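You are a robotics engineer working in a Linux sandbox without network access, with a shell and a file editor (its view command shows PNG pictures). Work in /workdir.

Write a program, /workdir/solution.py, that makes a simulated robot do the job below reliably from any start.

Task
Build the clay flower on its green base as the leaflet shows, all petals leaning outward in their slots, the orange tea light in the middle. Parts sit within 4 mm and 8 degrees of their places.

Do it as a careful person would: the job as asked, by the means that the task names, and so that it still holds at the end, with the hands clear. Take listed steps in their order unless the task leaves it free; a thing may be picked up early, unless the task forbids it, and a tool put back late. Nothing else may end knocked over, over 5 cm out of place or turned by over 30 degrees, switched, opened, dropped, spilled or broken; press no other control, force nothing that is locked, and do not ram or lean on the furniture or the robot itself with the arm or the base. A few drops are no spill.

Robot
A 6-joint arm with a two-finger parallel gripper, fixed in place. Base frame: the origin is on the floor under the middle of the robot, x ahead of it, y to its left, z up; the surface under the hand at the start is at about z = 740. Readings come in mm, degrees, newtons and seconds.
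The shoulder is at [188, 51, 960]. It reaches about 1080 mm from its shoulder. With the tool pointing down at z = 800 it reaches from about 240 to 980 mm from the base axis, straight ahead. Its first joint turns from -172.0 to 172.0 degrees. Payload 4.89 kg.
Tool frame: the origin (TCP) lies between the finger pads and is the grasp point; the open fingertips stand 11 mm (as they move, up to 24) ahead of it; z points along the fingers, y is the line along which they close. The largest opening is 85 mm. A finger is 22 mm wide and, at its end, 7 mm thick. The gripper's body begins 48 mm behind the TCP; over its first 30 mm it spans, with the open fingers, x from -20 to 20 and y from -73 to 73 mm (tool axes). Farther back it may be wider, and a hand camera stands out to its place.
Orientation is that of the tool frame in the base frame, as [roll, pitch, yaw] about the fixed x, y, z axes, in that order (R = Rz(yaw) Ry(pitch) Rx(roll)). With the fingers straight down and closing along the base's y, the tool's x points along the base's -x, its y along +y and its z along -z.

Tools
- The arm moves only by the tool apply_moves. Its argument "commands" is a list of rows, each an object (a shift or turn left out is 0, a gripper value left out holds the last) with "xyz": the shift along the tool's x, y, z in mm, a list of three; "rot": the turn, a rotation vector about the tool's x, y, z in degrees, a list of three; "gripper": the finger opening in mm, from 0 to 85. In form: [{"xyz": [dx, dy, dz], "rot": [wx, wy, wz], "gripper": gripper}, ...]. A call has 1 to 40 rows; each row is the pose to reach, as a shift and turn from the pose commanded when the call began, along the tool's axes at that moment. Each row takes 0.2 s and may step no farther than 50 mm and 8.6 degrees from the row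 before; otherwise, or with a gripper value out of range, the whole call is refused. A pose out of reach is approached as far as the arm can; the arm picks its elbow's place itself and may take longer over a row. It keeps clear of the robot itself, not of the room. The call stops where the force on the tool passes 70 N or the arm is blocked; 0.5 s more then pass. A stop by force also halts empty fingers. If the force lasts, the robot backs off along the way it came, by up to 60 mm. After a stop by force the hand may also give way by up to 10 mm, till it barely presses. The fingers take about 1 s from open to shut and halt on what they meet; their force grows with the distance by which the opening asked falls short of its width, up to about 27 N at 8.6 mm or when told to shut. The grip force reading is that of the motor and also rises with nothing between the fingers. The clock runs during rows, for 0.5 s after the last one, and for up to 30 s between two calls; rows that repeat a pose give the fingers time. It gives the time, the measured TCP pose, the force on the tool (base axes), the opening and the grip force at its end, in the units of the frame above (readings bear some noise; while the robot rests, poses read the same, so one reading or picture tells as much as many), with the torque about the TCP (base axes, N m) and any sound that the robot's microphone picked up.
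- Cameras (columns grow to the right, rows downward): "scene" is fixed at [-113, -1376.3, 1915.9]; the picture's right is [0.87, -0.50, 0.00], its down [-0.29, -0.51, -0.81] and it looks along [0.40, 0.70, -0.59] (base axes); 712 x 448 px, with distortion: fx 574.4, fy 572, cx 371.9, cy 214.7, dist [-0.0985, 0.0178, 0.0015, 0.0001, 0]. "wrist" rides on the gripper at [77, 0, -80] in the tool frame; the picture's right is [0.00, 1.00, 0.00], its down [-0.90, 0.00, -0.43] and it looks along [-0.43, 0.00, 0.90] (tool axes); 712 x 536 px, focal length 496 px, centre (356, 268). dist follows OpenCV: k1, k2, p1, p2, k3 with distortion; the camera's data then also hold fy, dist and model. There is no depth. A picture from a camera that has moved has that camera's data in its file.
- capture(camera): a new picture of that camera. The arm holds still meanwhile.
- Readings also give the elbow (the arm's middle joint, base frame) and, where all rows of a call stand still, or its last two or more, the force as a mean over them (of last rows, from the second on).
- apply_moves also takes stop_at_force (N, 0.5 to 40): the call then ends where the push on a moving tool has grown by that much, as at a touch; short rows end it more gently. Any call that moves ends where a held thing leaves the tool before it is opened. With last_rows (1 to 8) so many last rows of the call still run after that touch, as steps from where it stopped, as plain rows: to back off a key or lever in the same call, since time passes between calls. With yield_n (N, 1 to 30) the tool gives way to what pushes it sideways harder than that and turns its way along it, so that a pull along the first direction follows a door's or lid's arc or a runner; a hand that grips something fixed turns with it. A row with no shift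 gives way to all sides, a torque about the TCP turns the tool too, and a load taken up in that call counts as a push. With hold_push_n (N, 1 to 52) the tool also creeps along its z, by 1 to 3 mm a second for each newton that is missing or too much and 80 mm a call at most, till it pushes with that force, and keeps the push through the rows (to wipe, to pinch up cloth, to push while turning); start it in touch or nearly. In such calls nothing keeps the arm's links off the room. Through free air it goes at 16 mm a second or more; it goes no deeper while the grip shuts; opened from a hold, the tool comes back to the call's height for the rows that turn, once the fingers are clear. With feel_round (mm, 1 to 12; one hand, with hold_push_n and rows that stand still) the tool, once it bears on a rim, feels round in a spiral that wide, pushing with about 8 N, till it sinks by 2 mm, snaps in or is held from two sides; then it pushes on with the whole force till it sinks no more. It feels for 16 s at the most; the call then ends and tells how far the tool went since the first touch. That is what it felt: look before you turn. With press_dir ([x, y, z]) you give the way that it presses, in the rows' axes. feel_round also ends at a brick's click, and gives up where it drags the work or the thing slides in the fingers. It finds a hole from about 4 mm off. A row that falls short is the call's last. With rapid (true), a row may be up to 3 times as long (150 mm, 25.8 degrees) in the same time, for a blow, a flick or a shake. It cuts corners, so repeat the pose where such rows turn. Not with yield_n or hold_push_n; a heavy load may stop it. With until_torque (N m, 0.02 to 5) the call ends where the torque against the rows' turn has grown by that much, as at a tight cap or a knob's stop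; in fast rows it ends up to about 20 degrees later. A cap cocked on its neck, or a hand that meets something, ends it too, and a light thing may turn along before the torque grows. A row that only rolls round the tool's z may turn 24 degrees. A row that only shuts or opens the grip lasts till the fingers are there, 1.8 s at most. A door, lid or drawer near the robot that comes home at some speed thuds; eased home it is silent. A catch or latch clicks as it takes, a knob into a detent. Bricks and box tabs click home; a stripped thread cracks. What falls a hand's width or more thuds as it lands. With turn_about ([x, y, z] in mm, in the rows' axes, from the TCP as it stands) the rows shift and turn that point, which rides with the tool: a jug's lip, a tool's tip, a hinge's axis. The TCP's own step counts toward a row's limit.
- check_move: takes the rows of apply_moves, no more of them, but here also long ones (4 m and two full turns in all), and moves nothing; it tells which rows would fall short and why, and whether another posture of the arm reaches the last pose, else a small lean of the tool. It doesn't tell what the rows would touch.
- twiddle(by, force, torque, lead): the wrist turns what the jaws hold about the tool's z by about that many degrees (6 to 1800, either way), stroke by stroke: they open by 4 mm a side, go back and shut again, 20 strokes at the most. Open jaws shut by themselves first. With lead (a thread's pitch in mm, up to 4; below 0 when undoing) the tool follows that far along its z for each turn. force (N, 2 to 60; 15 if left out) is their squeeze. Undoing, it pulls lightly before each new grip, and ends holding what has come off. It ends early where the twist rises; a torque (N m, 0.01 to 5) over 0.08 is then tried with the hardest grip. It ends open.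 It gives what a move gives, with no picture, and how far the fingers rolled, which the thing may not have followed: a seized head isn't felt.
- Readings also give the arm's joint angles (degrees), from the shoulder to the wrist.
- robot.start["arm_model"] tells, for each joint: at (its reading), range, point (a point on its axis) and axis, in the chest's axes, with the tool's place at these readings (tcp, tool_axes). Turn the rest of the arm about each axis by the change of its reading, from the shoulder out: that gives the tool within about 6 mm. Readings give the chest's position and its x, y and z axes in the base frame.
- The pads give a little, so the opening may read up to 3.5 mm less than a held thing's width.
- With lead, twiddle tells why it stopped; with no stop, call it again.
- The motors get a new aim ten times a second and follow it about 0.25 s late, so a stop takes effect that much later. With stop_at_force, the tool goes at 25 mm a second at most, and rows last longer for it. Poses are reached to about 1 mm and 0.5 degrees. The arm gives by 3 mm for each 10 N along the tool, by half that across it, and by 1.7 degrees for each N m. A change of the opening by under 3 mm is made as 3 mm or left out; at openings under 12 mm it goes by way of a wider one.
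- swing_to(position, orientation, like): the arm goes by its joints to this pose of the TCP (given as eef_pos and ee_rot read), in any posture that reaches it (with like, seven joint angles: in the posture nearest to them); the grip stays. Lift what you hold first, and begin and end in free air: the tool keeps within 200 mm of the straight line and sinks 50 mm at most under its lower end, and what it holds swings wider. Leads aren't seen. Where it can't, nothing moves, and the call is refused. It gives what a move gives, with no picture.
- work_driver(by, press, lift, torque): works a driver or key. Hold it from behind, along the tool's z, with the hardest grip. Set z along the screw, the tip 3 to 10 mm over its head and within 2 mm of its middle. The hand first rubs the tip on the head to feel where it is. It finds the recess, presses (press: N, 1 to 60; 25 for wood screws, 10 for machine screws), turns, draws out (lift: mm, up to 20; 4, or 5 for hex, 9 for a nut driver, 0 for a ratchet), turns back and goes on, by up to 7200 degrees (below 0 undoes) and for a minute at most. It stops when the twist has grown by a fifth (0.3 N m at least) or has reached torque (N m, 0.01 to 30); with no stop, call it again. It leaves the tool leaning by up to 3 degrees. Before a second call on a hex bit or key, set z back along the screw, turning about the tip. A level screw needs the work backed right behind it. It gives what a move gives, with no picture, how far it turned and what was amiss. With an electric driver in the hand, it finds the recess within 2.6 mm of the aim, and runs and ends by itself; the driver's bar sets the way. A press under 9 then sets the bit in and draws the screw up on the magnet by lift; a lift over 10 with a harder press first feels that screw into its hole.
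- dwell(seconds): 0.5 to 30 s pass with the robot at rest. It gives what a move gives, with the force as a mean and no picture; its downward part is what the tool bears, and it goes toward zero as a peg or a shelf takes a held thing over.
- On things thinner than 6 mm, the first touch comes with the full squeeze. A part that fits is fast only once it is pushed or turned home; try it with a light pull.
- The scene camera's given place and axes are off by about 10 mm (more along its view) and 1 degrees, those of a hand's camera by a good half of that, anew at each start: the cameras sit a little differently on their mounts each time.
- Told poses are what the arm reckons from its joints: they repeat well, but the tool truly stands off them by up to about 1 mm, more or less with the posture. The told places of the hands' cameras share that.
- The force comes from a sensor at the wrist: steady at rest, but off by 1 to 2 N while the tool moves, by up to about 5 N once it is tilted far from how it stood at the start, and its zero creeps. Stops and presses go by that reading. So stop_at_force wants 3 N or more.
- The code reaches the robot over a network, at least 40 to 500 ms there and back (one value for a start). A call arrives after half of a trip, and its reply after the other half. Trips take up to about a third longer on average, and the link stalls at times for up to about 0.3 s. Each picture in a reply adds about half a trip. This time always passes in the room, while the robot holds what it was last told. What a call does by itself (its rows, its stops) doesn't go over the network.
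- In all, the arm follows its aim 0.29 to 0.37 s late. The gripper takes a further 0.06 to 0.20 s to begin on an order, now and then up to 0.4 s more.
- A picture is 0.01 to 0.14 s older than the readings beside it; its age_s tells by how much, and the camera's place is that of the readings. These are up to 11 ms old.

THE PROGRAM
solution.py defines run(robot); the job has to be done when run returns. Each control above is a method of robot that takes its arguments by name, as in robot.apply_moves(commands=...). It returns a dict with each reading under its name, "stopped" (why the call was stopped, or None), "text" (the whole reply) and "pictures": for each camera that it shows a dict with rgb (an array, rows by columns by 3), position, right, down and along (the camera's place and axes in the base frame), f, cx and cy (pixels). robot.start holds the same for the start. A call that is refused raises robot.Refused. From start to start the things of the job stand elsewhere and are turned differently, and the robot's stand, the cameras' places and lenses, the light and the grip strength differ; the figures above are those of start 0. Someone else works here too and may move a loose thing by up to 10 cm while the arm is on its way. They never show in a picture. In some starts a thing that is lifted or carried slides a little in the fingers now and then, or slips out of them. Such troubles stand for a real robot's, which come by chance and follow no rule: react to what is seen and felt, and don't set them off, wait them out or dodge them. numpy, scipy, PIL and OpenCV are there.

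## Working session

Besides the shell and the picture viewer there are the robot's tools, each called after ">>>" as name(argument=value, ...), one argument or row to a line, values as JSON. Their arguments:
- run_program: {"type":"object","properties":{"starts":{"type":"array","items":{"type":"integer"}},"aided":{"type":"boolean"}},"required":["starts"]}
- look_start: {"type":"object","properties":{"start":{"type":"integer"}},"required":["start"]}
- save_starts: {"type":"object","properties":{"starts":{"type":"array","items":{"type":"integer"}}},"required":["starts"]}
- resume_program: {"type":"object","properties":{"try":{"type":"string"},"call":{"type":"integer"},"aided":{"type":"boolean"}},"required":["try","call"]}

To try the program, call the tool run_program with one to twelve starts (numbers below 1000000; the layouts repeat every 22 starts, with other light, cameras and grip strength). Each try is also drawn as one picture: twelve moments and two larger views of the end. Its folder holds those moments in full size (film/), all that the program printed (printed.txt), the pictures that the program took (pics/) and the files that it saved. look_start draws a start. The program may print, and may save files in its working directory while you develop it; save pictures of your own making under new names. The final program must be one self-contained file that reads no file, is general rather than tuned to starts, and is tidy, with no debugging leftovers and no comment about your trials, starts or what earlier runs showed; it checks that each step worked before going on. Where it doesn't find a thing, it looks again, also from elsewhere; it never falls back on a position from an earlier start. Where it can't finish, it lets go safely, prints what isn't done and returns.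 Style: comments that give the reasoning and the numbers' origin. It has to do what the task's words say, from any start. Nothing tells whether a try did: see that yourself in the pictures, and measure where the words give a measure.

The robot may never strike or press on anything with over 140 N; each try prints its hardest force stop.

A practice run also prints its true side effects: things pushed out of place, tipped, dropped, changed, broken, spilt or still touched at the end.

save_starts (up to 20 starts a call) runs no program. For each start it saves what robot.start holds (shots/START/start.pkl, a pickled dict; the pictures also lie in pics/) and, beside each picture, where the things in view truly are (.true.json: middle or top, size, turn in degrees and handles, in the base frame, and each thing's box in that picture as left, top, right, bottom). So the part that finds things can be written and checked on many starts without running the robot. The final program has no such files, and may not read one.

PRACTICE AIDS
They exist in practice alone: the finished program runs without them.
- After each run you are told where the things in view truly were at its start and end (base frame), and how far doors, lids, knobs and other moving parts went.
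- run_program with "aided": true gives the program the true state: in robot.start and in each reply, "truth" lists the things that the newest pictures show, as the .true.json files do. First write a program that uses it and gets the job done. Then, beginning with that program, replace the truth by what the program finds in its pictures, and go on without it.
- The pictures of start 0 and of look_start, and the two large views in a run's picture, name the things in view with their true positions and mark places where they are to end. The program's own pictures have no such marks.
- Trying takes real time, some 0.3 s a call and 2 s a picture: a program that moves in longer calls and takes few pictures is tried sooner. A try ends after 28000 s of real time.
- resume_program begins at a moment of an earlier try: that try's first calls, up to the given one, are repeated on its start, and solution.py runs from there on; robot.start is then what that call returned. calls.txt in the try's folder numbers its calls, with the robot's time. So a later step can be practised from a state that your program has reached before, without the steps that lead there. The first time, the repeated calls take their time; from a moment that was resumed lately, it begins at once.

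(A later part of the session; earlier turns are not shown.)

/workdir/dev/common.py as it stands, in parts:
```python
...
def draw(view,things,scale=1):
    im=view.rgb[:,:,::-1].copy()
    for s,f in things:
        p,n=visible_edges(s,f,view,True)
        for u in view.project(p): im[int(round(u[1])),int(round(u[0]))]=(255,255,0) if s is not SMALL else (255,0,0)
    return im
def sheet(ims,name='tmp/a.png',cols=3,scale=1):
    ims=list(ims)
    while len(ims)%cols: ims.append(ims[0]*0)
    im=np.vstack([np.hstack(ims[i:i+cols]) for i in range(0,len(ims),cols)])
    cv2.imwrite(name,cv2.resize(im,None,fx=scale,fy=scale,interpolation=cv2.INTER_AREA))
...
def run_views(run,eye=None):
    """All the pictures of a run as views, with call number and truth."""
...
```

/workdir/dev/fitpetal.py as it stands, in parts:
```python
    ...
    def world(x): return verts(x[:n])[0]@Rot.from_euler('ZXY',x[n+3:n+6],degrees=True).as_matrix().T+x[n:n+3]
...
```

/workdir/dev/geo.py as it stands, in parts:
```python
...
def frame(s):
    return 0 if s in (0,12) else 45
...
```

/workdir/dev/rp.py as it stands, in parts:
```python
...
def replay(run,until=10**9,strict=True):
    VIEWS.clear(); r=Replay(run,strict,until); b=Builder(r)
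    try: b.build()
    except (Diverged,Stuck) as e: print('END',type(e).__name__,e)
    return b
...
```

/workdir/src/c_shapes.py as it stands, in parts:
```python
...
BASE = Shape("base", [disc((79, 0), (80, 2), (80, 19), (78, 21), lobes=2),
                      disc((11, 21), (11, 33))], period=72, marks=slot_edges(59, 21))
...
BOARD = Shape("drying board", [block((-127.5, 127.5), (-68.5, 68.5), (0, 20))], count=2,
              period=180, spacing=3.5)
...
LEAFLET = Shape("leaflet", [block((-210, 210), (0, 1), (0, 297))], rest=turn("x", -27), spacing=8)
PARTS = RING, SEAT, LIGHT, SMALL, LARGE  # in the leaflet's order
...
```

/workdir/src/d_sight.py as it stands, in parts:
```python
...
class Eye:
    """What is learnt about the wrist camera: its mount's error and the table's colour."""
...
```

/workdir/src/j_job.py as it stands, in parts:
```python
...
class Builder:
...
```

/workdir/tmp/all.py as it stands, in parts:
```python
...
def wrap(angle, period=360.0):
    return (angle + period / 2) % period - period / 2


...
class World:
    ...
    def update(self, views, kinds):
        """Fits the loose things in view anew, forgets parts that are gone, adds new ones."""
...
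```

```bash
cd /workdir && cat src/g_plan.py src/h_hand.py
```

```text
# ---------------------------------------------------------------- planning grips

# tool is the pose in which the fingers shut, and held the part's pose in the tool frame then.
Grip = collections.namedtuple("Grip", "cost pinch tool held width opening")
LEAST_BITE = 2.5  # mm by which the fingertips must pass the pinched points
GAP = 1.5  # mm kept under the fingertips; the arm is true to about 1 mm
RELEASE = 5  # mm by which the fingers open in the flower, where the next petal stands close
EASY, HARD = 2.2, 4.0  # costs of plans: on a bare table it is 1.5; over HARD the grip is scant


def lean(tool):
    return angle_between(tool[:3, 2], -UP)


def strain(tool):
    """A cost for a pose: the hand is best upright, with the camera on top and facing away."""
    facing = angle_between(-tool[:2, 0], heading(outward(tool[:3, 3]))[:2])
    return (lean(tool) / 65) ** 2 + (facing / 300) ** 2 + 0.4 * max(0, -tool[2, 0])


def breadth(points):
    """Twice the distance from the hand's middle of the farthest point that faces a pad."""
    return 2 * abs(points[(abs(points[:, 0]) < 12) & (points[:, 2] < 0), 1]).max(initial=0)


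def grips(shape, frame, space, pinches):
    """All the ways to take a part as it lies that keep the hand clear of everything else."""
    points = place(frame, shape.skin[::2])
    for pinch, side, tilt in itertools.product(pinches, (1, -1), range(-60, 61, 5)):
        ends = place(frame, [pinch.one, pinch.other])
        width, across = np.linalg.norm(ends[1] - ends[0]), side * unit(ends[1] - ends[0])
        if abs(across[2]) > 0.8:
            continue
        down = unit(across * across[2] - UP)
        tool = pose(np.c_[np.cross(across, down), across, down], ends.mean(0)) @ turn("y", tilt)
        # The pads' lowest corners go under the pinched points, as deep as there is room.
        upward = unit(tool[2, :3] * (1, 0, 1))
        corner = np.array([-11 * np.clip(2.5 * upward[0], -1, 1), 0, fingertip(width)])
        tool = tool @ shift(*-(corner + pinch.bite * upward))
        shut_room = space.room(tool, width)
        if shut_room < GAP + LEAST_BITE - pinch.bite:
            continue
        for spare in 20, 10:
            opening = min(width + spare, WIDE)
            lack = max(0, GAP - min(shut_room, space.room(tool, opening))) / (upward @ tool[2, :3])
            bite = pinch.bite - lack
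            if bite < LEAST_BITE:
                continue
            raised = tool @ shift(*upward * lack)
            # The open fingers must pass the part on their way down, and shut on the right spot.
            local = place(invert(raised @ shift(z=fingertip(width))), points)
            passed = np.vstack([local - tool[2, :3] * height for height in range(0, 60, 6)])
            if (breadth(local) < width + 5 and breadth(passed) < opening - 5
                    and space.joints(raised) is not None):
                cost = pinch.toll + strain(raised) + (lack / 5) ** 2 + 4 / bite ** 2 + 4 / spare
                yield Grip(cost, pinch, raised, invert(raised) @ frame, width, opening)
                break


def ways_down(shape, grip):
    """Attitudes in which a part could be let go on the table, as (cost, attitude, height).

    Where the hand can't lean far enough to lay it down at rest, it is left to tip the last bit.
    """
    tool = shape.rest @ invert(grip.held)
    axis = unit(np.cross(tool[:3, 2], -UP) + 1e-9)
    for short in np.arange(0, min(lean(tool), 85) + 1, 5):
        attitude = from_step(np.r_[0, 0, 0, axis * short]) @ shape.rest
        released = shape.on_table(attitude) @ invert(grip.held)
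        lowest = min(place(released, hand_skin(round(opening)))[:, 2].min()
                     for opening in (grip.width, grip.opening))
        height = max(0, TABLE + GAP - lowest)
        if height < 8 and lean(released) < 63:  # any higher and it would be dropped
            yield (short / 35) ** 2 + height / 5, attitude, height


class Planner:
    """Plans how to handle one part among all the other things."""

    def __init__(self, world, part):
        self.world, self.part, self.shape = world, part, part.shape
        self.tight, self.roomy = (Space(world, margin, without=part) for margin in (2, 5))

    def grips(self, frame, pinches):
        """The grips that can be had, dearer where a finger comes close to another thing."""
        for grip in grips(self.shape, frame, self.tight, pinches):
            cramped = self.roomy.room(grip.tool, grip.opening) < 0
            yield grip._replace(cost=grip.cost + 0.5 * cramped)

    def building(self, frame):
        """The best way from a pose straight into the flower, as (cost, grip, seat)."""
        best, seats = (np.inf, None, None), self.world.seats(self.shape)
        pinches = [pinch for pinch in self.shape.pinches if pinch.toll == 0]
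        for grip in sorted(self.grips(frame, pinches), key=lambda grip: grip.cost):
            for seat in seats:
                tool = seat @ invert(grip.held)
                cost = grip.cost + strain(tool)
                if cost < best[0] and min(self.tight.room(tool, grip.width + more)
                                          for more in (0, RELEASE)) > 0.5:
                    cost += 0.3 * (self.roomy.room(tool, grip.width) < 0)
                    best = min(best, (cost, grip, seat), key=lambda plan: plan[0])
        return best

    def free_spots(self):
        """Places of bare table well within reach, those near the part and the base first."""
        spots = block(range(-900, 900, 25), range(-900, 900, 25), (TABLE,))
        radius = np.linalg.norm((spots - SHOULDER)[:, :2], axis=1)
        known = np.c_[spots[:, :2], np.ones(len(spots))] @ self.world.tabletop.T < -20
        spots = spots[known.all(1) & (radius > 380) & (radius < 800)]
        around = disc(*((reach, 0) for reach in range(0, 57, 8)))
        spots = [spot for spot in spots if self.roomy.clearance(spot + around) >= 0]
        ends = self.part.middle, self.world.every(BASE)[0].middle
        return sorted(spots, key=lambda spot: np.linalg.norm(spot - ends, axis=1).sum())

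    def release(self, grip, attitude, height, spots):
        """A tool pose that lets the part go where it is easy to take for building, or None."""
        for spot in spots[:48:4]:
            turns = [turn("z", angle) for angle in range(0, 360, 30)]
            tools = [self.shape.on_table(yaw @ attitude, spot, height) @ invert(grip.held)
                     for yaw in turns]
            for tool, yaw in sorted(zip(tools, turns), key=lambda pair: strain(pair[0])):
                if (min(self.roomy.room(tool @ shift(z=-back), grip.opening) for back in (0, 30)) > 0
                        and self.building(self.shape.on_table(yaw @ self.shape.rest, spot))[0] < EASY):
                    return tool
        return None

    def moving(self, used):
        """A grip and a pose to let go in that leave the part lying better, or None.

        A pinch that has been used on this part before, and so didn't help, costs more.
        """
        options = [(grip.cost + used[id(grip.pinch)] + more, grip, attitude, height)
                   for grip in self.grips(self.part.frame, self.shape.pinches)
                   for more, attitude, height in ways_down(self.shape, grip)]
        spots = self.free_spots()
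        for _, grip, attitude, height in sorted(options, key=lambda option: option[0])[:10]:
            tool = self.release(grip, attitude, height, spots)
            if tool is not None:
                return grip, tool
        return None


# ---------------------------------------------------------------- moving the hand

def rows_along(start, path):
    """Rows that follow a finely drawn path, each as long as a row may be."""
    rows = [start]
    for here, ahead in zip(path, path[1:] + [None]):
        if ahead is None or len(line(rows[-1], ahead)) > 1:
            rows += line(rows[-1], here)
    return rows[1:]


class Bumped(Exception):
    """The hand has met something unseen on its way."""


class Hand:
    """The robot's controls in terms of poses."""

    def __init__(self, robot):
        self.robot, self.reply, self.eye = robot, robot.start, Eye()

    @property
    def tool(self):
        rotation = Rotation.from_euler("xyz", self.reply["ee_rot"], degrees=True)
        return pose(rotation.as_matrix(), self.reply["eef_pos"])

    @property
    def opening(self):
        return self.reply["gripper_width"]

    @property
    def joints(self):
        return np.delete(self.reply["joint angles"], 2)

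    def follow(self, poses, opening=None, **options):
        """Runs through poses and rests; tells whether nothing stopped the hand.

        The arm settles up to 2 mm off its aim. Rows are reckoned from where it has settled, so
        each call makes good what the last one missed.
        """
        poses = [self.tool] + poses + poses[-1:]
        grip = {} if opening is None else {"gripper": float(np.clip(opening, 0, WIDE))}
        for first in range(0, len(poses) - 1, 40):
            steps = [to_step(invert(poses[first]) @ row) for row in poses[first + 1:first + 41]]
            rows = [{"xyz": step[:3].tolist(), "rot": step[3:].tolist(), **grip} for step in steps]
            self.reply = self.robot.apply_moves(commands=rows, **options)
            if self.reply["stopped"]:
                return False
        return True

    def move(self, goal, step=30.0):
        return self.follow(line(self.tool, goal, step))

    def feel(self, goal, force, step=4.0):
        """Goes slowly toward a pose; tells whether it touched something on the way."""
        return not self.follow(line(self.tool, goal, step), stop_at_force=force)

    def grip(self, opening):
        """Sets the fingers; the added rows cover the time that they take to begin."""
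        self.follow([self.tool] * 3, opening)

    def travel(self, space, goal, opening=None, load=None):
        """Goes to a pose over all that is in the way; tells whether the arm got there.

        An empty hand takes its opening on the way.
        """
        up, across, down = space.route(self.tool, self.joints, goal, opening or self.opening, load)
        # Each leg is a call of its own, so that the arm cuts no corner.
        for leg, grip in (up, None), (across, opening), (down, None):
            if max(apart(self.tool, leg[-1])) > 0.5 or grip:
                if not self.follow(rows_along(self.tool, leg), grip):
                    raise Bumped
                if apart(self.tool, leg[-1])[0] > 20:
                    return False
        return True

    def look(self):
        picture = self.robot.capture(camera="wrist")["pictures"]["wrist"]
        return View(picture, self.tool, self.opening, self.eye)
```

```bash
cd /workdir && cat src/i_scout.py src/j_job.py
```

```text
# ---------------------------------------------------------------- looking round

def base_in_scene(picture):
    """A rough place of the base: the fattest deep green patch that the scene camera shows."""
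    red, blue, _ = colours(picture["rgb"])
    green = (red < np.median(red) - 0.42) & (blue < np.median(blue) - 0.15)  # it has 0.57, 0.37
    depth = cv2.distanceTransform(solid(green).view(np.uint8), cv2.DIST_L2, 5)
    camera = Pinhole(camera_pose(picture), picture["f"], (picture["cx"], picture["cy"]), green.shape)
    return camera.meet(cv2.minMaxLoc(depth)[3], TABLE + 20)


def polar(azimuth, radius, height=0.0):
    """A place over the table, seen from the arm's first joint."""
    return SHOULDER * (1, 1, 0) + radius * heading(azimuth) + (TABLE + height) * UP


class Scout:
    """Keeps the world up to date by looking."""

    def __init__(self, hand, world):
        self.hand, self.world = hand, world
        self.cells = []  # the middles of the patches of table that one picture covers

    @property
    def base(self):
        return self.world.every(BASE)[0]

    def look_from(self, tools):
        space, views = Space(self.world, 10), []
        tools = [tool for tool in tools if space.room(tool, WIDE) > 20]
        while tools:  # the nearest first
            tools.sort(key=lambda tool: -abs(joints_for(tool) - self.hand.joints).max())
            self.hand.travel(space, tools.pop(), WIDE)
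            views.append(self.hand.look())
        return views

    def look_at(self, target, distance, side=0):
        """Takes two pictures of a place, and enters what they show."""
        views = self.look_from(Space(self.world, 10).viewpoints(target, distance, side))
        self.world.update(views, (BOARD,) + PARTS)
        return views

    def find_base(self):
        """Looks where the scene camera shows the base, and else to both sides of the hand."""
        seen = base_in_scene(self.hand.robot.start["pictures"]["scene"])
        spots = [seen] if 350 < np.linalg.norm((seen - SHOULDER)[:2]) < 900 else []
        spots += [polar(outward(self.hand.tool[:3, 3]) + swing, 620) for swing in (0, -40, 40)]
        for spot in spots:
            for view in self.look_from([view_pose(spot, 480, outward(spot), 15)]):
                self.hand.eye.tints = [view.tint()]
                for patch in self.world.patches(BASE, [view]):
                    score, frame = locate(BASE, [view], patch)
                    if score > POSSIBLE:
                        self.world.things.append(Thing(BASE, frame))
                        return
        raise Stuck("the green base can't be found")

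    def calibrate(self):
        """Fits the error of the camera's mount to views of the base from far, near and askew."""
        for _ in range(3):
            middle, azimuth = self.base.middle, outward(self.base.middle)
            aside = 110 * heading(azimuth + 90)
            views = self.look_from([
                view_pose(middle + offset, distance, azimuth + swing, slant)
                for offset, distance, swing, slant in [
                    (0, 450, 0, 10), (aside, 330, 0, 10), (-aside, 330, 0, 10),
                    (0, 220, 90, 15), (0, 220, -90, 15), (0, 240, 0, 45)]])
            frame = refine(BASE, self.base.frame, views, ON_TABLE, WIDELY, calibrate=True)
            frame = max((frame @ turn("z", angle) for angle in range(0, 72, 6)),
                        key=lambda turned: match(BASE, turned, views))
            frame = refine(BASE, frame, views, ON_TABLE, ROUGH, calibrate=True)
            frame = turned_to_slots(BASE, frame, views)
            self.base.frame = refine(BASE, frame, views, ON_TABLE, FINE * 2, calibrate=True)
            if min(match(BASE, self.base.frame, [view]) for view in views) > 0.55:
                return
            self.hand.eye.error = np.eye(4)  # the base was moved between the pictures
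            self.world.things.remove(self.base)
            self.find_base()
        raise Stuck("the pictures of the base don't agree")

    def survey(self):
        """Finds the base, the leaflet, the parts and whatever else stands among them."""
        self.find_base()
        azimuth, swings = outward(self.base.middle), (-32, 0, 32)
        # All these poses are over the height of the leaflet, the tallest thing.
        above = self.look_from([view_pose(polar(azimuth + swing, radius), 520, azimuth + swing, slant)
                                for swing in swings for radius, slant in ((460, 8), (820, 25))])
        ahead = self.look_from([view_pose(polar(azimuth + swing, 960, 120), 590, azimuth + swing, 48)
                                for swing in swings])
        self.hand.eye.tints = [view.tint() for view in above]
        self.world.find_leaflet(ahead + above, self.base.middle)
        self.calibrate()
        for view in above + ahead:
            view.aim()
        self.world.find_leaflet(ahead + above, self.base.middle)
        self.world.update(above, (BOARD,) + PARTS)
        self.world.find_clutter(above, ahead)
        self.world.mark_out()
        self.cells = [polar(azimuth + swing, radius) for swing in swings for radius in (460, 820)]
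        # The work may reach farther to one side of the base than those pictures do.
        for swing, radius in itertools.product((-64, 64, -96, 96), (460, 820)):
            cell = polar(azimuth + swing, radius)
            if any(np.linalg.norm(thing.middle - cell) < 330 for thing in self.world.things
                   if thing.score > SURE and thing.shape is not LEAFLET):
                self.cells.append(cell)
                self.world.find_clutter(self.look_at(cell, 500), above + ahead)
                self.world.mark_out()

    def search(self, shape, near, side):
        """Looks for a missing part, first round the place where it was last known to be."""
        known = sum(part.score > SURE for part in self.world.every(shape))
        for cell in [near] + sorted(self.cells, key=lambda cell: np.linalg.norm(cell - near)):
            self.look_at(cell, 420, side)
            if sum(part.score > SURE for part in self.world.every(shape)) > known:
                return


# ---------------------------------------------------------------- the job

HOVER = 50  # mm over a part or its seat, from where the last picture is taken
NUDGED = np.array([4, 4, 0.02, 0.02, 0.02, 3])  # how far a light thing strays on its level
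IN_HAND = np.array([3, 0.3, 3, 1.5, 5, 1.5])  # the pads leave a part free only in their plane


class Builder:
    def __init__(self, robot):
        self.hand, self.world = Hand(robot), World()
        self.scout = Scout(self.hand, self.world)
        self.used = collections.Counter()  # how often each pinch has served for the next part
        self.held = None  # the part in the hand, its pose in the tool frame, and its width
        self.last_seen = None

    def build(self):
        self.scout.survey()
        self.last_seen = self.scout.base.middle
        for shape in PARTS:
            while len(self.world.built(shape)) < shape.count:
                self.add_one(shape)

    def add_one(self, shape):
        """Builds in one more part of a kind, in as many goes as it takes."""
        self.used.clear()
        for attempt in range(10):
            part, views = self.choose(shape, side=(0, 60, -60)[attempt % 3])
            planner = Planner(self.world, part)
            cost, grip, seat = planner.building(part.frame)
            if cost < HARD and self.used[id(grip.pinch)] < 2:
                if self.take(part, grip, views) and self.build_in(part, grip, seat):
                    return
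            else:
                plan = planner.moving(self.used)
                if plan is None:
                    raise Stuck(f"there is no way to grip a {shape.name}")
                grip, release = plan
                if self.take(part, grip, views):
                    self.set_down(part, grip, release)
            self.used[id(grip.pinch)] += 1
        raise Stuck(f"a {shape.name} won't go into its place")

    def ease(self, part):
        """A cost for taking a part next; easy ones go first, which makes room for the rest."""
        if np.linalg.norm(part.middle - self.scout.base.middle) < 100:
            return -1  # it lies on the flower, and is in the way
        return Planner(self.world, part).building(part.frame)[0]

    def choose(self, shape, side):
        """A loose part whose pose has just been measured from close by, and the views of it."""
        searches = 0
        for _ in range(12):
            wanted = shape.count - len(self.world.built(shape))
            likely = sorted(self.world.loose(shape), key=lambda part: -part.score)[:wanted]
            sure = [part for part in likely if part.score > SURE]
            if not sure and (searches == 0 or not likely):
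                if searches == 3:
                    break
                self.scout.search(shape, likely[0].middle if likely else self.last_seen,
                                  side + 60 * searches)
                searches += 1
                continue
            chosen = min(sure, key=self.ease) if len(sure) > 1 else likely[0]
            self.last_seen = chosen.middle
            views = self.scout.look_at(chosen.middle, 230, side)
            if chosen in self.world.things and not chosen.shown_by(views, 0.9):
                self.world.things.remove(chosen)  # out of reach, so not a part of this job
            best = max((part.score for part in self.world.loose(shape)), default=0)
            for part in self.world.loose(shape):
                if np.linalg.norm(part.middle - self.last_seen) < 25 and (
                        part.score > SURE or (searches and part.score == best)):
                    return part, views
        raise Stuck(f"a {shape.name} can't be found")

    def take(self, part, grip, views):
        """Picks a part up; tells whether it is in the hand."""
        hand, shape = self.hand, part.shape
        if not hand.travel(Space(self.world, 10), shift(z=HOVER) @ grip.tool, grip.opening):
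            return False
        view = hand.look()
        if match(shape, refine(shape, part.frame, [view], NUDGED, FINE), [view], False) < 0.4:
            return False  # it has been moved meanwhile
        if hand.feel(grip.tool, 5):
            if hand.tool[2, 3] > grip.tool[2, 3] + 3:
                hand.move(shift(z=HOVER) @ hand.tool, 10)
                return False
            hand.move(shift(z=GAP) @ hand.tool)
        hand.grip(grip.width - 12)  # from 8.6 mm short of the width, the squeeze is full
        if hand.opening < max(grip.width - 6, 1.5):
            hand.grip(grip.opening)
            hand.move(shift(z=HOVER) @ hand.tool, 10)
            return False
        self.held = invert(hand.tool) @ part.frame
        self.world.things.remove(part)
        hand.move(shift(z=HOVER) @ hand.tool, 10)
        return True

    def carry(self, part, goal):
        return self.hand.travel(Space(self.world, 10), shift(z=HOVER) @ goal,
                                load=place(self.held, part.shape.skin[::3]))

    def set_down(self, part, grip, release):
        hand = self.hand
        self.carry(part, release)
        hand.feel(shift(z=-0.5) @ release, 4)
        hand.grip(grip.opening)
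        part.frame = hand.tool @ self.held
        self.world.things.append(part)
        hand.move(hand.tool @ shift(z=-30), 10)

    def build_in(self, part, grip, seat):
        hand, shape, base = self.hand, part.shape, self.scout.base
        support = self.world.built(RING)[0] if shape is SMALL else base
        seat = invert(support.frame) @ seat
        self.carry(part, support.frame @ seat @ invert(self.held))
        for attempt in range(4):
            view = hand.look()
            built = [thing for thing in self.world.things if thing.seat is not None]
            part.frame = hand.tool @ self.held
            own = view.without([thing for thing in built if thing.shape is not RING])
            part.frame = refine(shape, part.frame, [own], IN_HAND, EDGES, hand.tool[:3, :3])
            NOTE("held", shape, invert(hand.tool) @ part.frame, self.held, hand, own)
            self.held = invert(hand.tool) @ part.frame
            below = view.without([thing for thing in built + [part] if thing is not support])
            frame = refine(support.shape, support.frame, [below], NUDGED, ROUGH[2:] + FINE)
            NOTE("support", support, frame, below)
            self.world.move(base, frame @ invert(support.frame) @ base.frame)
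            goal = support.frame @ seat @ invert(self.held)
            hand.move(shift(z=20) @ goal)
            touched = hand.feel(shift(z=-5) @ goal, 8, step=2)
            NOTE("insert", touched, hand.tool[:3, 3] - goal[:3, 3], hand.reply["force"])
            if touched and hand.tool[2, 3] - goal[2, 3] < 3:
                hand.grip(max(grip.width, hand.opening) + RELEASE)
                hand.move(shift(z=60) @ hand.tool, 10)
                part.frame = support.frame @ seat
                if shape in (SMALL, LARGE):  # let go, a petal leans out as far as its slot allows
                    part.frame = part.frame @ shift(z=6) @ turn("x", -5) @ shift(z=-6)
                part.seat = invert(base.frame) @ part.frame
                self.world.things.append(part)
                hand.look()
                return True
            hand.move(shift(z=HOVER) @ goal, 10)
        raise Stuck("insertion")


def run(robot):
    builder = Builder(robot)
    try:
        builder.build()
    except Stuck as trouble:
        print("Not done:", trouble)
```

```bash
cd /workdir && cat dev/common.py dev/rp.py dev/trace.py dev/note.py dev/main.py dev/mk.sh; ls runs/016_start1 runs/016_start1/film; tail -50 runs/016_start1/dbg.txt
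```

```text
import glob,pickle,time,sys,os
_src=''.join(open(f).read() for f in sorted(glob.glob('/workdir/src/*.py')))
open('/workdir/tmp/all.py','w').write(_src)
exec(compile(_src,'/workdir/tmp/all.py','exec'))
np.set_printoptions(suppress=True,linewidth=170,precision=2)
KIND={'clay flower base':BASE,'clay petal ring':RING,'clay candle seat':SEAT,'orange tea light':LIGHT,'small clay petal':SMALL,'large clay petal':LARGE,'flower leaflet':LEAFLET,'small petal drying board':BOARD,'large petal drying board':BOARD}
def true_pose(t):
    s=KIND[t['name']]; R=turn('z',t['yaw']+(36 if s is RING else 0))@turn('x',-t['tilt'])
    if s is LEAFLET: return s.on_table(turn('z',t['yaw'])@s.rest,np.array(t['centre'])-29*heading(t['yaw']+90))
    return shift(*(np.array(t['centre'])-place(R,s.middle)))@R
def draw(view,things,scale=1):
    im=view.rgb[:,:,::-1].copy()
    for s,f in things:
        p,n=visible_edges(s,f,view,True)
        for u in view.project(p): im[int(round(u[1])),int(round(u[0]))]=(255,255,0) if s is not SMALL else (255,0,0)
    return im
def sheet(ims,name='tmp/a.png',cols=3,scale=1):
    ims=list(ims)
    while len(ims)%cols: ims.append(ims[0]*0)
    im=np.vstack([np.hstack(ims[i:i+cols]) for i in range(0,len(ims),cols)])
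    cv2.imwrite(name,cv2.resize(im,None,fx=scale,fy=scale,interpolation=cv2.INTER_AREA))
PAL={BASE:(0,160,0),RING:(120,255,160),SEAT:(0,255,255),LIGHT:(0,100,255),BOARD:(30,80,140),LARGE:(255,0,255),LEAFLET:(255,120,0),SMALL:(255,255,255)}
def classes(v):
    im=np.zeros_like(v.rgb); im[v.mask('table')]=70
    for s,c in PAL.items(): im[v.mask(s)]=c
    im[~v.clear]=im[~v.clear]//3+np.uint8([0,0,60])
    return im
def load007(s):
    L=pickle.load(open(f'/workdir/runs/007_start{s}/log.pkl','rb')); eye=Eye()
    V=[(l['tag'],View(l['pic'],l['tool'],l['grip'],eye)) for l in L[1:]]
    sv=[v for t,v in V if t=='survey']; eye.tints=[v.tint() for v in sv]
    truth=list(L[0]['start']['truth'])
    for l in L[1:]:
        for t in l['truth']:
            if t['name'] in KIND and not any(u['name']==t['name'] and np.linalg.norm(np.subtract(u['centre'],t['centre']))<8 for u in truth): truth.append(t)
    return eye,V,sv,truth,L

def topmap(w,truth=()):
    im=np.zeros((1000,1000,3),np.uint8); P=lambda p:(np.clip((500-p[...,1]/2.4).astype(int),0,999),np.clip((870-p[...,0]/1.6).astype(int),0,999))
    P=lambda p:(np.clip((750-p[...,0]/2).astype(int),0,999),np.clip((550-p[...,1]/2).astype(int),0,999))
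    for c in w.clutter:
        for dx in (0,2):
            for dy in (0,2): im[P(c+(dx,dy,0))]=np.clip((c[:,2:]-740)*1.5+30,0,255)*[.3,.3,1]
    for t in w.things: im[P(place(t.frame,t.shape.skin))]=np.array(PAL[t.shape])*(1 if t.score>SURE else .4)
    cv2.circle(im,(550,720),40,(99,99,99),1)
    return im[50:900]

def dbg(*a): print(*a)
class Diverged(Exception): pass
class Replay:
    """Feeds a recorded run back; stops where the program asks for something else."""
    Refused=ValueError
    def __init__(s,run,strict=True,until=10**9):
        s.start,s.log=pickle.load(open(f'/workdir/runs/{run}/log.pkl','rb')); s.n=0; s.truth=s.start.get('truth') or []; s.strict=strict; s.until=until
    def _do(s,name,kw):
        if s.n>=min(len(s.log),s.until) or s.log[s.n][0]!=name: raise Diverged(s.n)
        _,k,r=s.log[s.n]
        if s.strict and name=='apply_moves' and np.abs(np.subtract(k['commands'][-1]['xyz'],kw['commands'][-1]['xyz'])).max()>8: raise Diverged(s.n)
        s.n+=1
        r=dict(r); r['pictures']={c:dict(v,rgb=cv2.imdecode(v['rgb'],1)) for c,v in r['pictures'].items()}
        if r.get('truth'): s.truth=r['truth']
        return r
    def apply_moves(s,**kw): return s._do('apply_moves',kw)
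    def capture(s,**kw): return s._do('capture',kw)
def run_views(run,eye=None):
    """All the pictures of a run as views, with call number and truth."""
    start,log=pickle.load(open(f'/workdir/runs/{run}/log.pkl','rb')); eye=eye or Eye(); V=[]; last=start
    for n,(name,kw,r) in enumerate(log,1):
        if name=='capture':
            p=dict(r['pictures']['wrist']); p['rgb']=cv2.imdecode(p['rgb'],1)
            v=View(p,pose(Rotation.from_euler('xyz',last['ee_rot'],degrees=True).as_matrix(),last['eef_pos']),last['gripper_width'],eye); v.n=n; v.truth=r.get('truth'); V.append(v)
        else: last=r
    return start,log,V
"""replay a run with the present code: rp.py RUN [until]"""
exec(open('/workdir/dev/common.py').read())
exec(open('/workdir/dev/note.py').read())
VIEWS=[]
_look=Hand.look
def _l(self):
    v=_look(self); v.n=self.robot.n; VIEWS.append(v); return v
Hand.look=_l
def replay(run,until=10**9,strict=True):
    VIEWS.clear(); r=Replay(run,strict,until); b=Builder(r)
    try: b.build()
    except (Diverged,Stuck) as e: print('END',type(e).__name__,e)
    return b
def at(n): return min(VIEWS,key=lambda v:abs(v.n-n))
def show(v,w): return draw(v,[(t.shape,t.frame) for t in w.things if (place(invert(v.frame),place(t.frame,t.shape.corners))[:,2]>0).all()])


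# ======== development only: records every reply, so that a run can be replayed offline
import pickle, time, traceback
np.set_printoptions(suppress=True, linewidth=170, precision=2)
_DBG = open('dbg.txt', 'w')
def dbg(*a): print(*a, file=_DBG, flush=True)
class Recorder:
    def __init__(s, robot):
        s.robot, s.start, s.log, s.Refused = robot, robot.start, [], robot.Refused
        s.truth = robot.start.get('truth') or []
    def _do(s, name, kw):
        r = getattr(s.robot, name)(**kw)
        keep = dict(r); keep['pictures'] = {k: dict(v, rgb=cv2.imencode('.png', v['rgb'])[1]) for k, v in r['pictures'].items()}
        s.log.append((name, kw, keep))
        if r.get('truth'): s.truth = r['truth']
        t = r['text']
        if r.get('stopped') and 'as much as was asked' not in r['stopped'] or 'sound' in t.lower() or 'heard' in t or 'out of reach' in t:
            dbg('   #%d' % len(s.log), 'F', r.get('force'), r.get('stopped'), '|', ' '.join(l for l in t.split('\n') if 'sound' in l or 'out of reach' in l)[:200])
        return r
    def apply_moves(s, **kw): return s._do('apply_moves', kw)
    def capture(s, **kw): return s._do('capture', kw)
    def dwell(s, **kw): return s._do('dwell', kw)
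    def save(s): pickle.dump((s.start, s.log), open('log.pkl', 'wb'))


def NOTE(kind, *a):
    if kind == 'held':
        shape, new, old, hand, view = a
        c = shape.middle; T = hand.tool
        dbg('   held fit: d', place(new, c) - place(old, c), 'rot', to_step(new @ invert(old))[3:], 'edge %.2f>%.2f col %.2f>%.2f' % (
            match(shape, T @ old, [view], False), match(shape, T @ new, [view], False), match(shape, T @ old, [view]), match(shape, T @ new, [view])), 'w', hand.opening)
    elif kind == 'support':
        s, f, view = a
        dbg('   support', s.shape.name, to_step(invert(s.frame) @ f)[[0, 1, 5]], 'edge %.2f' % match(s.shape, f, [view], False))
    else: dbg('  ', kind, *a)
def _wrap(cls, name, say):
    f = getattr(cls, name)
    def g(self, *a, **k):
        r = f(self, *a, **k)
        rec = self.hand.robot
        dbg('#%d t%.0f' % (getattr(rec, 'n', None) or len(rec.log), self.hand.reply['t']), name, say(self, r, *a, **k)); return r
    setattr(cls, name, g)
def _tilt(f): return '%.0f' % angle_between(f[:3, 2], UP)
_wrap(Builder, 'choose', lambda s, r, *a, **k: (r[0].shape.name, r[0].middle.round().tolist(), 'tilt', _tilt(r[0].frame), 'score %.2f' % r[0].score))
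_wrap(Builder, 'take', lambda s, r, part, g, *a: '%s toll %.1f cost %.2f lean %.0f cam %.1f width %.1f/%.1f open %.0f' % (r, g.pinch.toll, g.cost, lean(g.tool), g.tool[2, 0], g.width, s.hand.opening, g.opening))
_wrap(Builder, 'build_in', lambda s, r, *a: r)
_wrap(Builder, 'set_down', lambda s, r, part, g, rel: (part.middle.round().tolist(), 'off rest %.0f' % angle_between(part.frame[2, :3], part.shape.rest[2, :3])))
_wrap(Scout, 'search', lambda s, r, shape, near, *a: (shape.name, near))
_wrap(Scout, 'survey', lambda s, r: ([len([t for t in s.world.every(k) if t.score > SURE]) for k in (BASE,) + PARTS + (BOARD, LEAFLET)], 'calib', to_step(s.hand.eye.error).round(1).tolist(),
      'unsure', [(t.shape.name, t.middle[:2].round().tolist(), round(float(t.score), 2)) for t in s.world.things if t.score <= SURE]))
_run = run
def run(robot):
    rec = Recorder(robot)
    try: _run(rec)
    except Exception: print(traceback.format_exc()[-600:]); dbg(traceback.format_exc())
    rec.save()
cd /workdir; cat src/*.py dev/trace.py dev/note.py dev/main.py > solution.py
runs/016_start1:
calls.txt
dbg.txt
film
film.png
log.pkl
pics
printed.txt
solution.py

runs/016_start1/film:
00_0s.png
01_24s.png
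02_66s.png
03_106s.png
04_134s.png
05_168s.png
06_234s.png
07_298s.png
08_369s.png
09_469s.png
10_647s.png
11_745s.png
   insert True [-0.55 -0.39  1.96] [-1.2, -0.1, 1.1]
#299 t574 build_in True
#306 t585 choose ('large petal', [405.0, 876.0, 743.0], 'tilt', '52', 'score 0.87')
#312 t599 take True toll 1.0 cost 1.86 lean 8 cam -0.0 width 55.8/55.7 open 76
#318 t614 set_down ([274.0, 600.0, 744.0], 'off rest 0')
#325 t622 choose ('large petal', [275.0, 601.0, 743.0], 'tilt', '53', 'score 0.77')
#331 t635 take True toll 0.0 cost 0.62 lean 40 cam 0.6 width 51.7/52.1 open 72
   held fit: d [-0.4  -0.04  0.88] rot [ 0.13 -2.75 -0.02] edge 0.76>0.86 col 0.73>0.83 w 52.1
   support base [-0.61 -1.74 -0.62] edge 0.72
   insert True [ 0.7  -0.04 -1.2 ] [0.0, -0.6, 2.0]
#340 t651 build_in True
#346 t660 choose ('large petal', [341.0, 367.0, 743.0], 'tilt', '52', 'score 0.81')
#352 t672 take True toll 0.0 cost 0.24 lean 1 cam -0.0 width 51.7/51.5 open 72
#356 t681 set_down ([351.0, 400.0, 743.0], 'off rest 0')
#363 t690 choose ('large petal', [351.0, 401.0, 743.0], 'tilt', '53', 'score 0.78')
#369 t703 take True toll 0.0 cost 0.88 lean 40 cam -0.6 width 51.7/52.1 open 72
   held fit: d [-0.94  0.01 -1.14] rot [ 0.05  1.12 -0.04] edge 0.13>0.50 col 0.08>0.44 w 51.5
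   support base [-0.96  0.97 -0.66] edge 0.63
   insert True [ 0.19 -1.23 -1.31] [-1.1, -1.0, 1.1]
#378 t719 build_in True
#385 t729 choose ('large petal', [254.0, 984.0, 744.0], 'tilt', '53', 'score 0.83')
#390 t740 take True toll 1.0 cost 2.03 lean 26 cam -0.4 width 55.8/56.0 open 76
   #392 F [-0.1, 0.1, -0.4] stopped in row 16: the held thing left the tool; the commanded pose is now the measured one | 
Traceback (most recent call last):
  File "solution.py", line 1566, in run
    try: _run(rec)
         ~~~~^^^^^
  File "solution.py", line 1509, in run
    builder.build()
    ~~~~~~~~~~~~~^^
  File "solution.py", line 1381, in build
    self.add_one(shape)
    ~~~~~~~~~~~~^^^^^^^
  File "solution.py", line 1399, in add_one
    self.set_down(part, grip, release)
    ~~~~~~~~~~~~~^^^^^^^^^^^^^^^^^^^^^
  File "solution.py", line 1551, in g
    r = f(self, *a, **k)
  File "solution.py", line 1464, in set_down
    self.carry(part, release)
    ~~~~~~~~~~^^^^^^^^^^^^^^^
  File "solution.py", line 1459, in carry
    return self.hand.travel(Space(self.world, 10), shift(z=HOVER) @ goal,
           ~~~~~~~~~~~~~~~~^^^^^^^^^^^^^^^^^^^^^^^^^^^^^^^^^^^^^^^^^^^^^^
  File "solution.py", line 1234, in travel
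    raise Bumped
<run_path>.Bumped
```

```bash
cd /workdir && tail -60 runs/016_start2/dbg.txt | cut -c1-200
```

```text
#207 t374 build_in True
#213 t383 choose ('small petal', [878.0, 545.0, 744.0], 'tilt', '72', 'score 0.85')
#219 t400 take True toll 0.0 cost 0.60 lean 25 cam -0.4 width 36.1/35.5 open 56
#225 t413 set_down ([551.0, 400.0, 743.0], 'off rest 0')
#232 t422 choose ('small petal', [550.0, 399.0, 744.0], 'tilt', '72', 'score 0.85')
#239 t436 take True toll 0.0 cost 0.65 lean 40 cam 0.6 width 36.1/36.0 open 56
   held fit: d [-0.18  0.11 -0.07] rot [0.22 0.55 0.21] edge 0.91>0.92 col 0.38>0.39 w 36.0
   support ring [ 0.26 -0.08  0.18] edge 0.91
   insert True [-0.82  0.63  0.21] [-0.1, 0.7, 1.6]
#248 t451 build_in True
#253 t461 choose ('large petal', [215.0, 646.0, 744.0], 'tilt', '54', 'score 0.80')
#259 t473 take True toll 0.0 cost 0.62 lean 40 cam 0.6 width 51.7/52.0 open 72
   held fit: d [-0.37 -0.72  0.33] rot [-0.99  0.34 -0.96] edge 0.78>0.83 col 0.77>0.82 w 52.0
   support base [-0.71 -0.6  -0.46] edge 0.91
   insert True [ 0.48  0.41 -0.49] [0.4, -0.1, 0.5]
#268 t487 build_in True
#275 t496 choose ('large petal', [322.0, 622.0, 743.0], 'tilt', '53', 'score 0.84')
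#281 t510 take True toll 0.0 cost 0.76 lean 40 cam 0.6 width 51.7/52.0 open 72
   held fit: d [-0.19 -0.1   0.32] rot [ 0.44 -2.22  0.47] edge 0.78>0.87 col 0.77>0.86 w 52.0
   support base [-0.53 -0.28  0.12] edge 0.70
   insert False [ 1.05  0.21 -1.9 ] [2.7, -0.9, 6.8]
   held fit: d [-0.05  0.27 -0.28] rot [ 0.33 -0.29  0.36] edge 0.84>0.86 col 0.83>0.85 w 52.0
   support base [ 0.15 -0.06  0.02] edge 0.77
   insert True [ 0.89  0.37 -1.32] [1.4, 0.2, 1.5]
#294 t534 build_in True
#300 t543 choose ('large petal', [436.0, 831.0, 753.0], 'tilt', '35', 'score 0.85')
#306 t558 take True toll 0.0 cost 1.16 lean 25 cam -0.4 width 51.7/51.5 open 72
   held fit: d [-0.19 -0.01 -0.76] rot [ 0.18 -0.98 -0.15] edge 0.61>0.86 col 0.60>0.85 w 51.5
   support base [ 1.49  1.38 -0.54] edge 0.78
   insert True [-0.56 -0.05  0.67] [-0.5, -0.6, 1.3]
#315 t573 build_in True
#322 t583 choose ('large petal', [384.0, 885.0, 755.0], 'tilt', '37', 'score 0.86')
#327 t595 take True toll 0.0 cost 2.55 lean 31 cam -0.5 width 51.7/51.5 open 72
   held fit: d [ 0.21  0.   -0.79] rot [ 0.17 -1.62 -0.22] edge 0.47>0.87 col 0.44>0.86 w 51.5
   support base [-1.87  1.48  1.74] edge 0.69
   insert True [-0.3  -0.92 11.95] [0.0, -2.2, 1.5]
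   held fit: d [-0.5  -0.03  0.48] rot [-0.09 -1.26 -0.19] edge 0.62>0.88 col 0.61>0.87 w 51.5
   support base [-2.02 -0.42  0.59] edge 0.58
   insert True [ 0.66 -0.77 11.07] [0.8, -0.2, 0.8]
   held fit: d [ 0.09  0.02 -0.04] rot [0.13 0.19 0.17] edge 0.86>0.87 col 0.84>0.85 w 51.5
   support base [-1.67 -0.13  0.61] edge 0.74
   insert True [ 0.56 -0.84  1.6 ] [1.4, -1.0, 0.3]
#344 t621 build_in True
#350 t629 choose ('large petal', [226.0, 435.0, 744.0], 'tilt', '54', 'score 0.80')
#356 t643 take True toll 0.0 cost 0.25 lean 0 cam 0.0 width 51.7/51.5 open 72
#360 t652 set_down ([325.0, 476.0, 743.0], 'off rest 0')
#367 t661 choose ('large petal', [326.0, 476.0, 743.0], 'tilt', '53', 'score 0.82')
#373 t674 take True toll 0.0 cost 0.88 lean 40 cam -0.6 width 51.7/52.0 open 72
   held fit: d [-0.37 -0.02 -0.99] rot [-0.21 -0.9  -0.09] edge 0.68>0.87 col 0.67>0.86 w 52.0
   support base [ 0.2  -0.1  -0.02] edge 0.48
   insert True [-0.03 -0.11 14.9 ] [0.7, 0.5, 1.4]
   held fit: d [-0.2  -0.03 -0.1 ] rot [-0.14 -0.01 -0.3 ] edge 0.78>0.80 col 0.77>0.79 w 52.0
   support base [ 0.4   0.03 -0.04] edge 0.52
   insert True [ 0.57 -0.15 14.96] [1.0, 0.2, 0.7]
   held fit: d [-0.29 -0.03 -0.14] rot [ 0.16 -0.07 -0.43] edge 0.77>0.79 col 0.76>0.79 w 52.0
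   support base [0.31 0.17 0.18] edge 0.49
   insert True [ 0.2   0.14 14.92] [1.1, 0.6, 0.6]
   held fit: d [-0.01 -0.04  0.67] rot [-0.01 -0.07 -0.42] edge 0.79>0.81 col 0.79>0.80 w 52.0
   support base [ 0.05 -0.09 -0.07] edge 0.53
   insert True [-0.28  0.06 14.58] [0.7, 0.0, 1.3]
```

```bash
cd /workdir && cat > dev/q1.py <<'E'
exec(open('/workdir/dev/common.py').read())
run=sys.argv[1]
start,log,V=run_views(run)
last=None
for v in V:
    for t in v.truth or []:
        if t['name']=='clay flower base':
            cur=(t['centre'],t['yaw'],t['tilt'])
            if cur!=last: print(v.n,cur)
            last=cur
print(V[-1].truth[0])
E
for s in 0 1 2; do python3 dev/q1.py 016_start$s; done
```

```text
3 ([678.0, -95.0, 756.0], 122.0, 0)
{'name': 'clay flower base', 'centre': [678.0, -95.0, 756.0], 'size': [161.0, 158.0, 33.0], 'yaw': 122.0, 'tilt': 0, 'foot_top_z': [740.0, 773.0]}
3 ([422.0, 567.0, 756.0], 129.0, 0)
{'name': 'clay flower base', 'centre': [422.0, 567.0, 756.0], 'size': [161.0, 158.0, 33.0], 'yaw': 129.0, 'tilt': 0, 'foot_top_z': [740.0, 773.0]}
2 ([495.0, 551.0, 756.0], 133.0, 0)
{'name': 'clay flower base', 'centre': [495.0, 551.0, 756.0], 'size': [161.0, 158.0, 33.0], 'yaw': 133.0, 'tilt': 0, 'foot_top_z': [740.0, 773.0]}
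```

View /workdir/runs/016_start2/film.png

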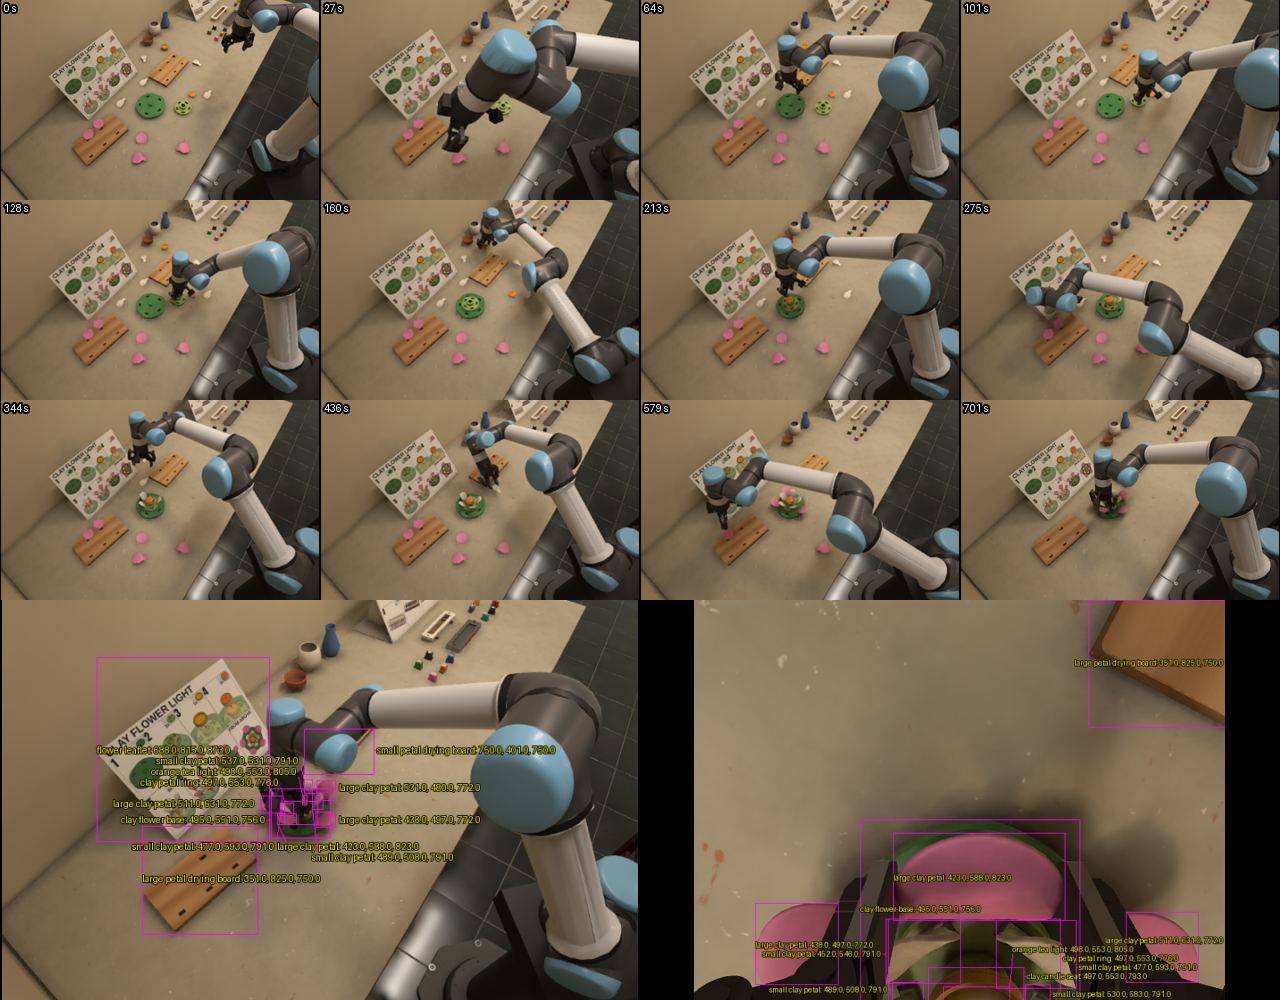

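```bash
cd /workdir && cat > dev/q1.py <<'E'
exec(open('/workdir/dev/common.py').read())
run=sys.argv[1]
start,log,V=run_views(run)
last={}
base=None
for v in V:
    for t in v.truth or []:
        if t['name']=='clay flower base': base=t
    for t in v.truth or []:
        if t['name'] in ('clay petal ring','clay candle seat','orange tea light') and base:
            d=np.subtract(t['centre'],base['centre'])
            if np.hypot(*d[:2])<10 and d[2]<55:
                cur=(d.tolist(),wrap(t['yaw']-base['yaw'],72) if 'ring' in t['name'] else '',t['tilt'])
                if cur!=last.get(t['name']): print(v.n,t['name'],cur)
                last[t['name']]=cur
E
for s in 0 1 2; do python3 dev/q1.py 016_start$s; echo; done; grep -n "support\|insert\|build_in" runs/016_start2/dbg.txt | head -30
```

```text
92 clay petal ring ([2.0, 1.0, 20.0], 0.0, 0)
111 clay petal ring ([1.0, 1.0, 20.0], 0.0, 0)
111 clay candle seat ([1.0, 1.0, 37.0], '', 0)
133 orange tea light ([0.0, 0.0, 49.0], '', 0)
153 clay candle seat ([1.0, 0.0, 37.0], '', 0)
153 orange tea light ([1.0, 0.0, 49.0], '', 0)
173 clay petal ring ([1.0, 1.0, 20.0], 1.0, 0)
173 clay candle seat ([0.0, 1.0, 37.0], '', 0)
173 orange tea light ([0.0, 1.0, 49.0], '', 0)
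213 orange tea light ([0.0, 0.0, 49.0], '', 0)

72 clay petal ring ([1.0, 1.0, 20.0], 0.0, 0)
91 clay candle seat ([1.0, 1.0, 37.0], '', 0)
112 orange tea light ([1.0, 2.0, 49.0], '', 0)
132 clay petal ring ([1.0, 2.0, 20.0], 0.0, 0)
155 clay petal ring ([1.0, 1.0, 20.0], 0.0, 0)

85 clay petal ring ([2.0, 1.0, 20.0], 0.0, 0)
105 clay candle seat ([1.0, 1.0, 37.0], '', 0)
126 clay candle seat ([2.0, 1.0, 37.0], '', 0)
126 orange tea light ([3.0, 2.0, 49.0], '', 0)
147 clay petal ring ([2.0, 1.0, 20.0], 1.0, 0)
147 orange tea light ([3.0, 1.0, 49.0], '', 0)
168 orange tea light ([3.0, 2.0, 49.0], '', 0)
189 clay petal ring ([2.0, 2.0, 20.0], 0.0, 0)
248 clay petal ring ([2.0, 1.0, 20.0], 1.0, 0)
335 clay petal ring ([2.0, 2.0, 20.0], 1.0, 0)
344 clay candle seat ([2.0, 2.0, 37.0], '', 0)

7:   support base [0.11 0.06 0.01] edge 0.97
8:   insert True [-0.02 -0.04  0.73] [0.6, -0.3, -0.2]
9:#85 t143 build_in True
13:   support base [-0.12 -0.13  0.05] edge 0.92
14:   insert True [0.61 0.67 0.91] [-0.6, 0.0, 0.4]
15:#105 t179 build_in True
19:   support base [ 0.13 -0.02 -0.07] edge 0.96
20:   insert True [0.6  0.27 2.25] [0.8, 0.4, 0.7]
21:#126 t213 build_in True
25:   support ring [-0.06 -0.52 -0.05] edge 0.71
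26:   insert True [ 0.5   0.57 -0.29] [0.1, 1.2, 2.7]
27:#147 t252 build_in True
31:   support ring [0.66 0.28 0.25] edge 0.86
32:   insert True [-0.22 -0.21  0.24] [0.1, 0.1, 1.1]
33:#168 t300 build_in True
37:   support ring [0.44 0.51 0.12] edge 0.84
38:   insert True [ 0.72 -0.06  0.16] [-0.3, -0.3, 0.9]
39:#189 t337 build_in True
43:   support ring [0. 0. 0.] edge 0.00
44:   insert True [-0.13  0.23 -1.21] [0.1, 1.0, 2.5]
45:#207 t374 build_in True
52:   support ring [ 0.26 -0.08  0.18] edge 0.91
53:   insert True [-0.82  0.63  0.21] [-0.1, 0.7, 1.6]
54:#248 t451 build_in True
58:   support base [-0.71 -0.6  -0.46] edge 0.91
59:   insert True [ 0.48  0.41 -0.49] [0.4, -0.1, 0.5]
60:#268 t487 build_in True
64:   support base [-0.53 -0.28  0.12] edge 0.70
65:   insert False [ 1.05  0.21 -1.9 ] [2.7, -0.9, 6.8]
67:   support base [ 0.15 -0.06  0.02] edge 0.77
```

```bash
cd /workdir && cat > dev/q2.py <<'E'
exec(open('/workdir/dev/rp.py').read())
import io,contextlib
REC=[]
_N=NOTE
def NOTE(kind,*a):
    if kind=='held': REC.append(dict(shape=a[0],held=a[1],old=a[2],view=a[4],tool=a[3].tool))
    if kind=='support': REC[-1].update(support=a[0].shape,sframe=a[0].frame.copy(),fit=a[1],below=a[2],things=[(t.shape,t.frame.copy()) for t in B[0].world.things])
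    if kind=='insert': REC[-1].update(off=a[1])
B=[]
_i=Builder.__init__
def __i(s,r): _i(s,r); B[:]=[s]
Builder.__init__=__i
out={}
for s in (0,1,2):
    REC.clear()
    with contextlib.redirect_stdout(io.StringIO()):
        try: replay(f'016_start{s}')
        except Bumped: pass
    out[s]=[dict(shape=r['shape'].name,held=r['held'],old=r['old'],n=r['view'].n,tool=r['tool'],sframe=r['sframe'],fit=r['fit'],off=r.get('off'),things=[(a.name,b) for a,b in r['things']],err=B[0].hand.eye.error,tints=B[0].hand.eye.tints) for r in REC]
pickle.dump(out,open('tmp/ins.pkl','wb'))
E
time python3 dev/q2.py
cat > dev/q3.py <<'E'
exec(open('/workdir/dev/common.py').read())
NAME={s.name:s for s in PARTS+(BASE,BOARD,LEAFLET)}
out=pickle.load(open('tmp/ins.pkl','rb'))
def load(s):
    eye=Eye(); eye.error=out[s][0]['err']; eye.tints=out[s][0]['tints']
    _,_,V=run_views(f'016_start{s}',eye); return {v.n:v for v in V}
if __name__=='__main__':
    ims=[]
    for s,ks in ((1,(-2,-1)),(2,(-7,-4))):
        V=load(s)
        for k in ks:
            r=out[s][k]; v=V[r['n']]
            ims.append(draw(v,[(BASE,out[s][0]['sframe']),(NAME[r['shape']],r['tool']@r['held'])]))
    sheet(ims,cols=2)
E
python3 dev/q3.py
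```

```text
real	2m46.324s
user	2m45.003s
sys	0m1.168s
```

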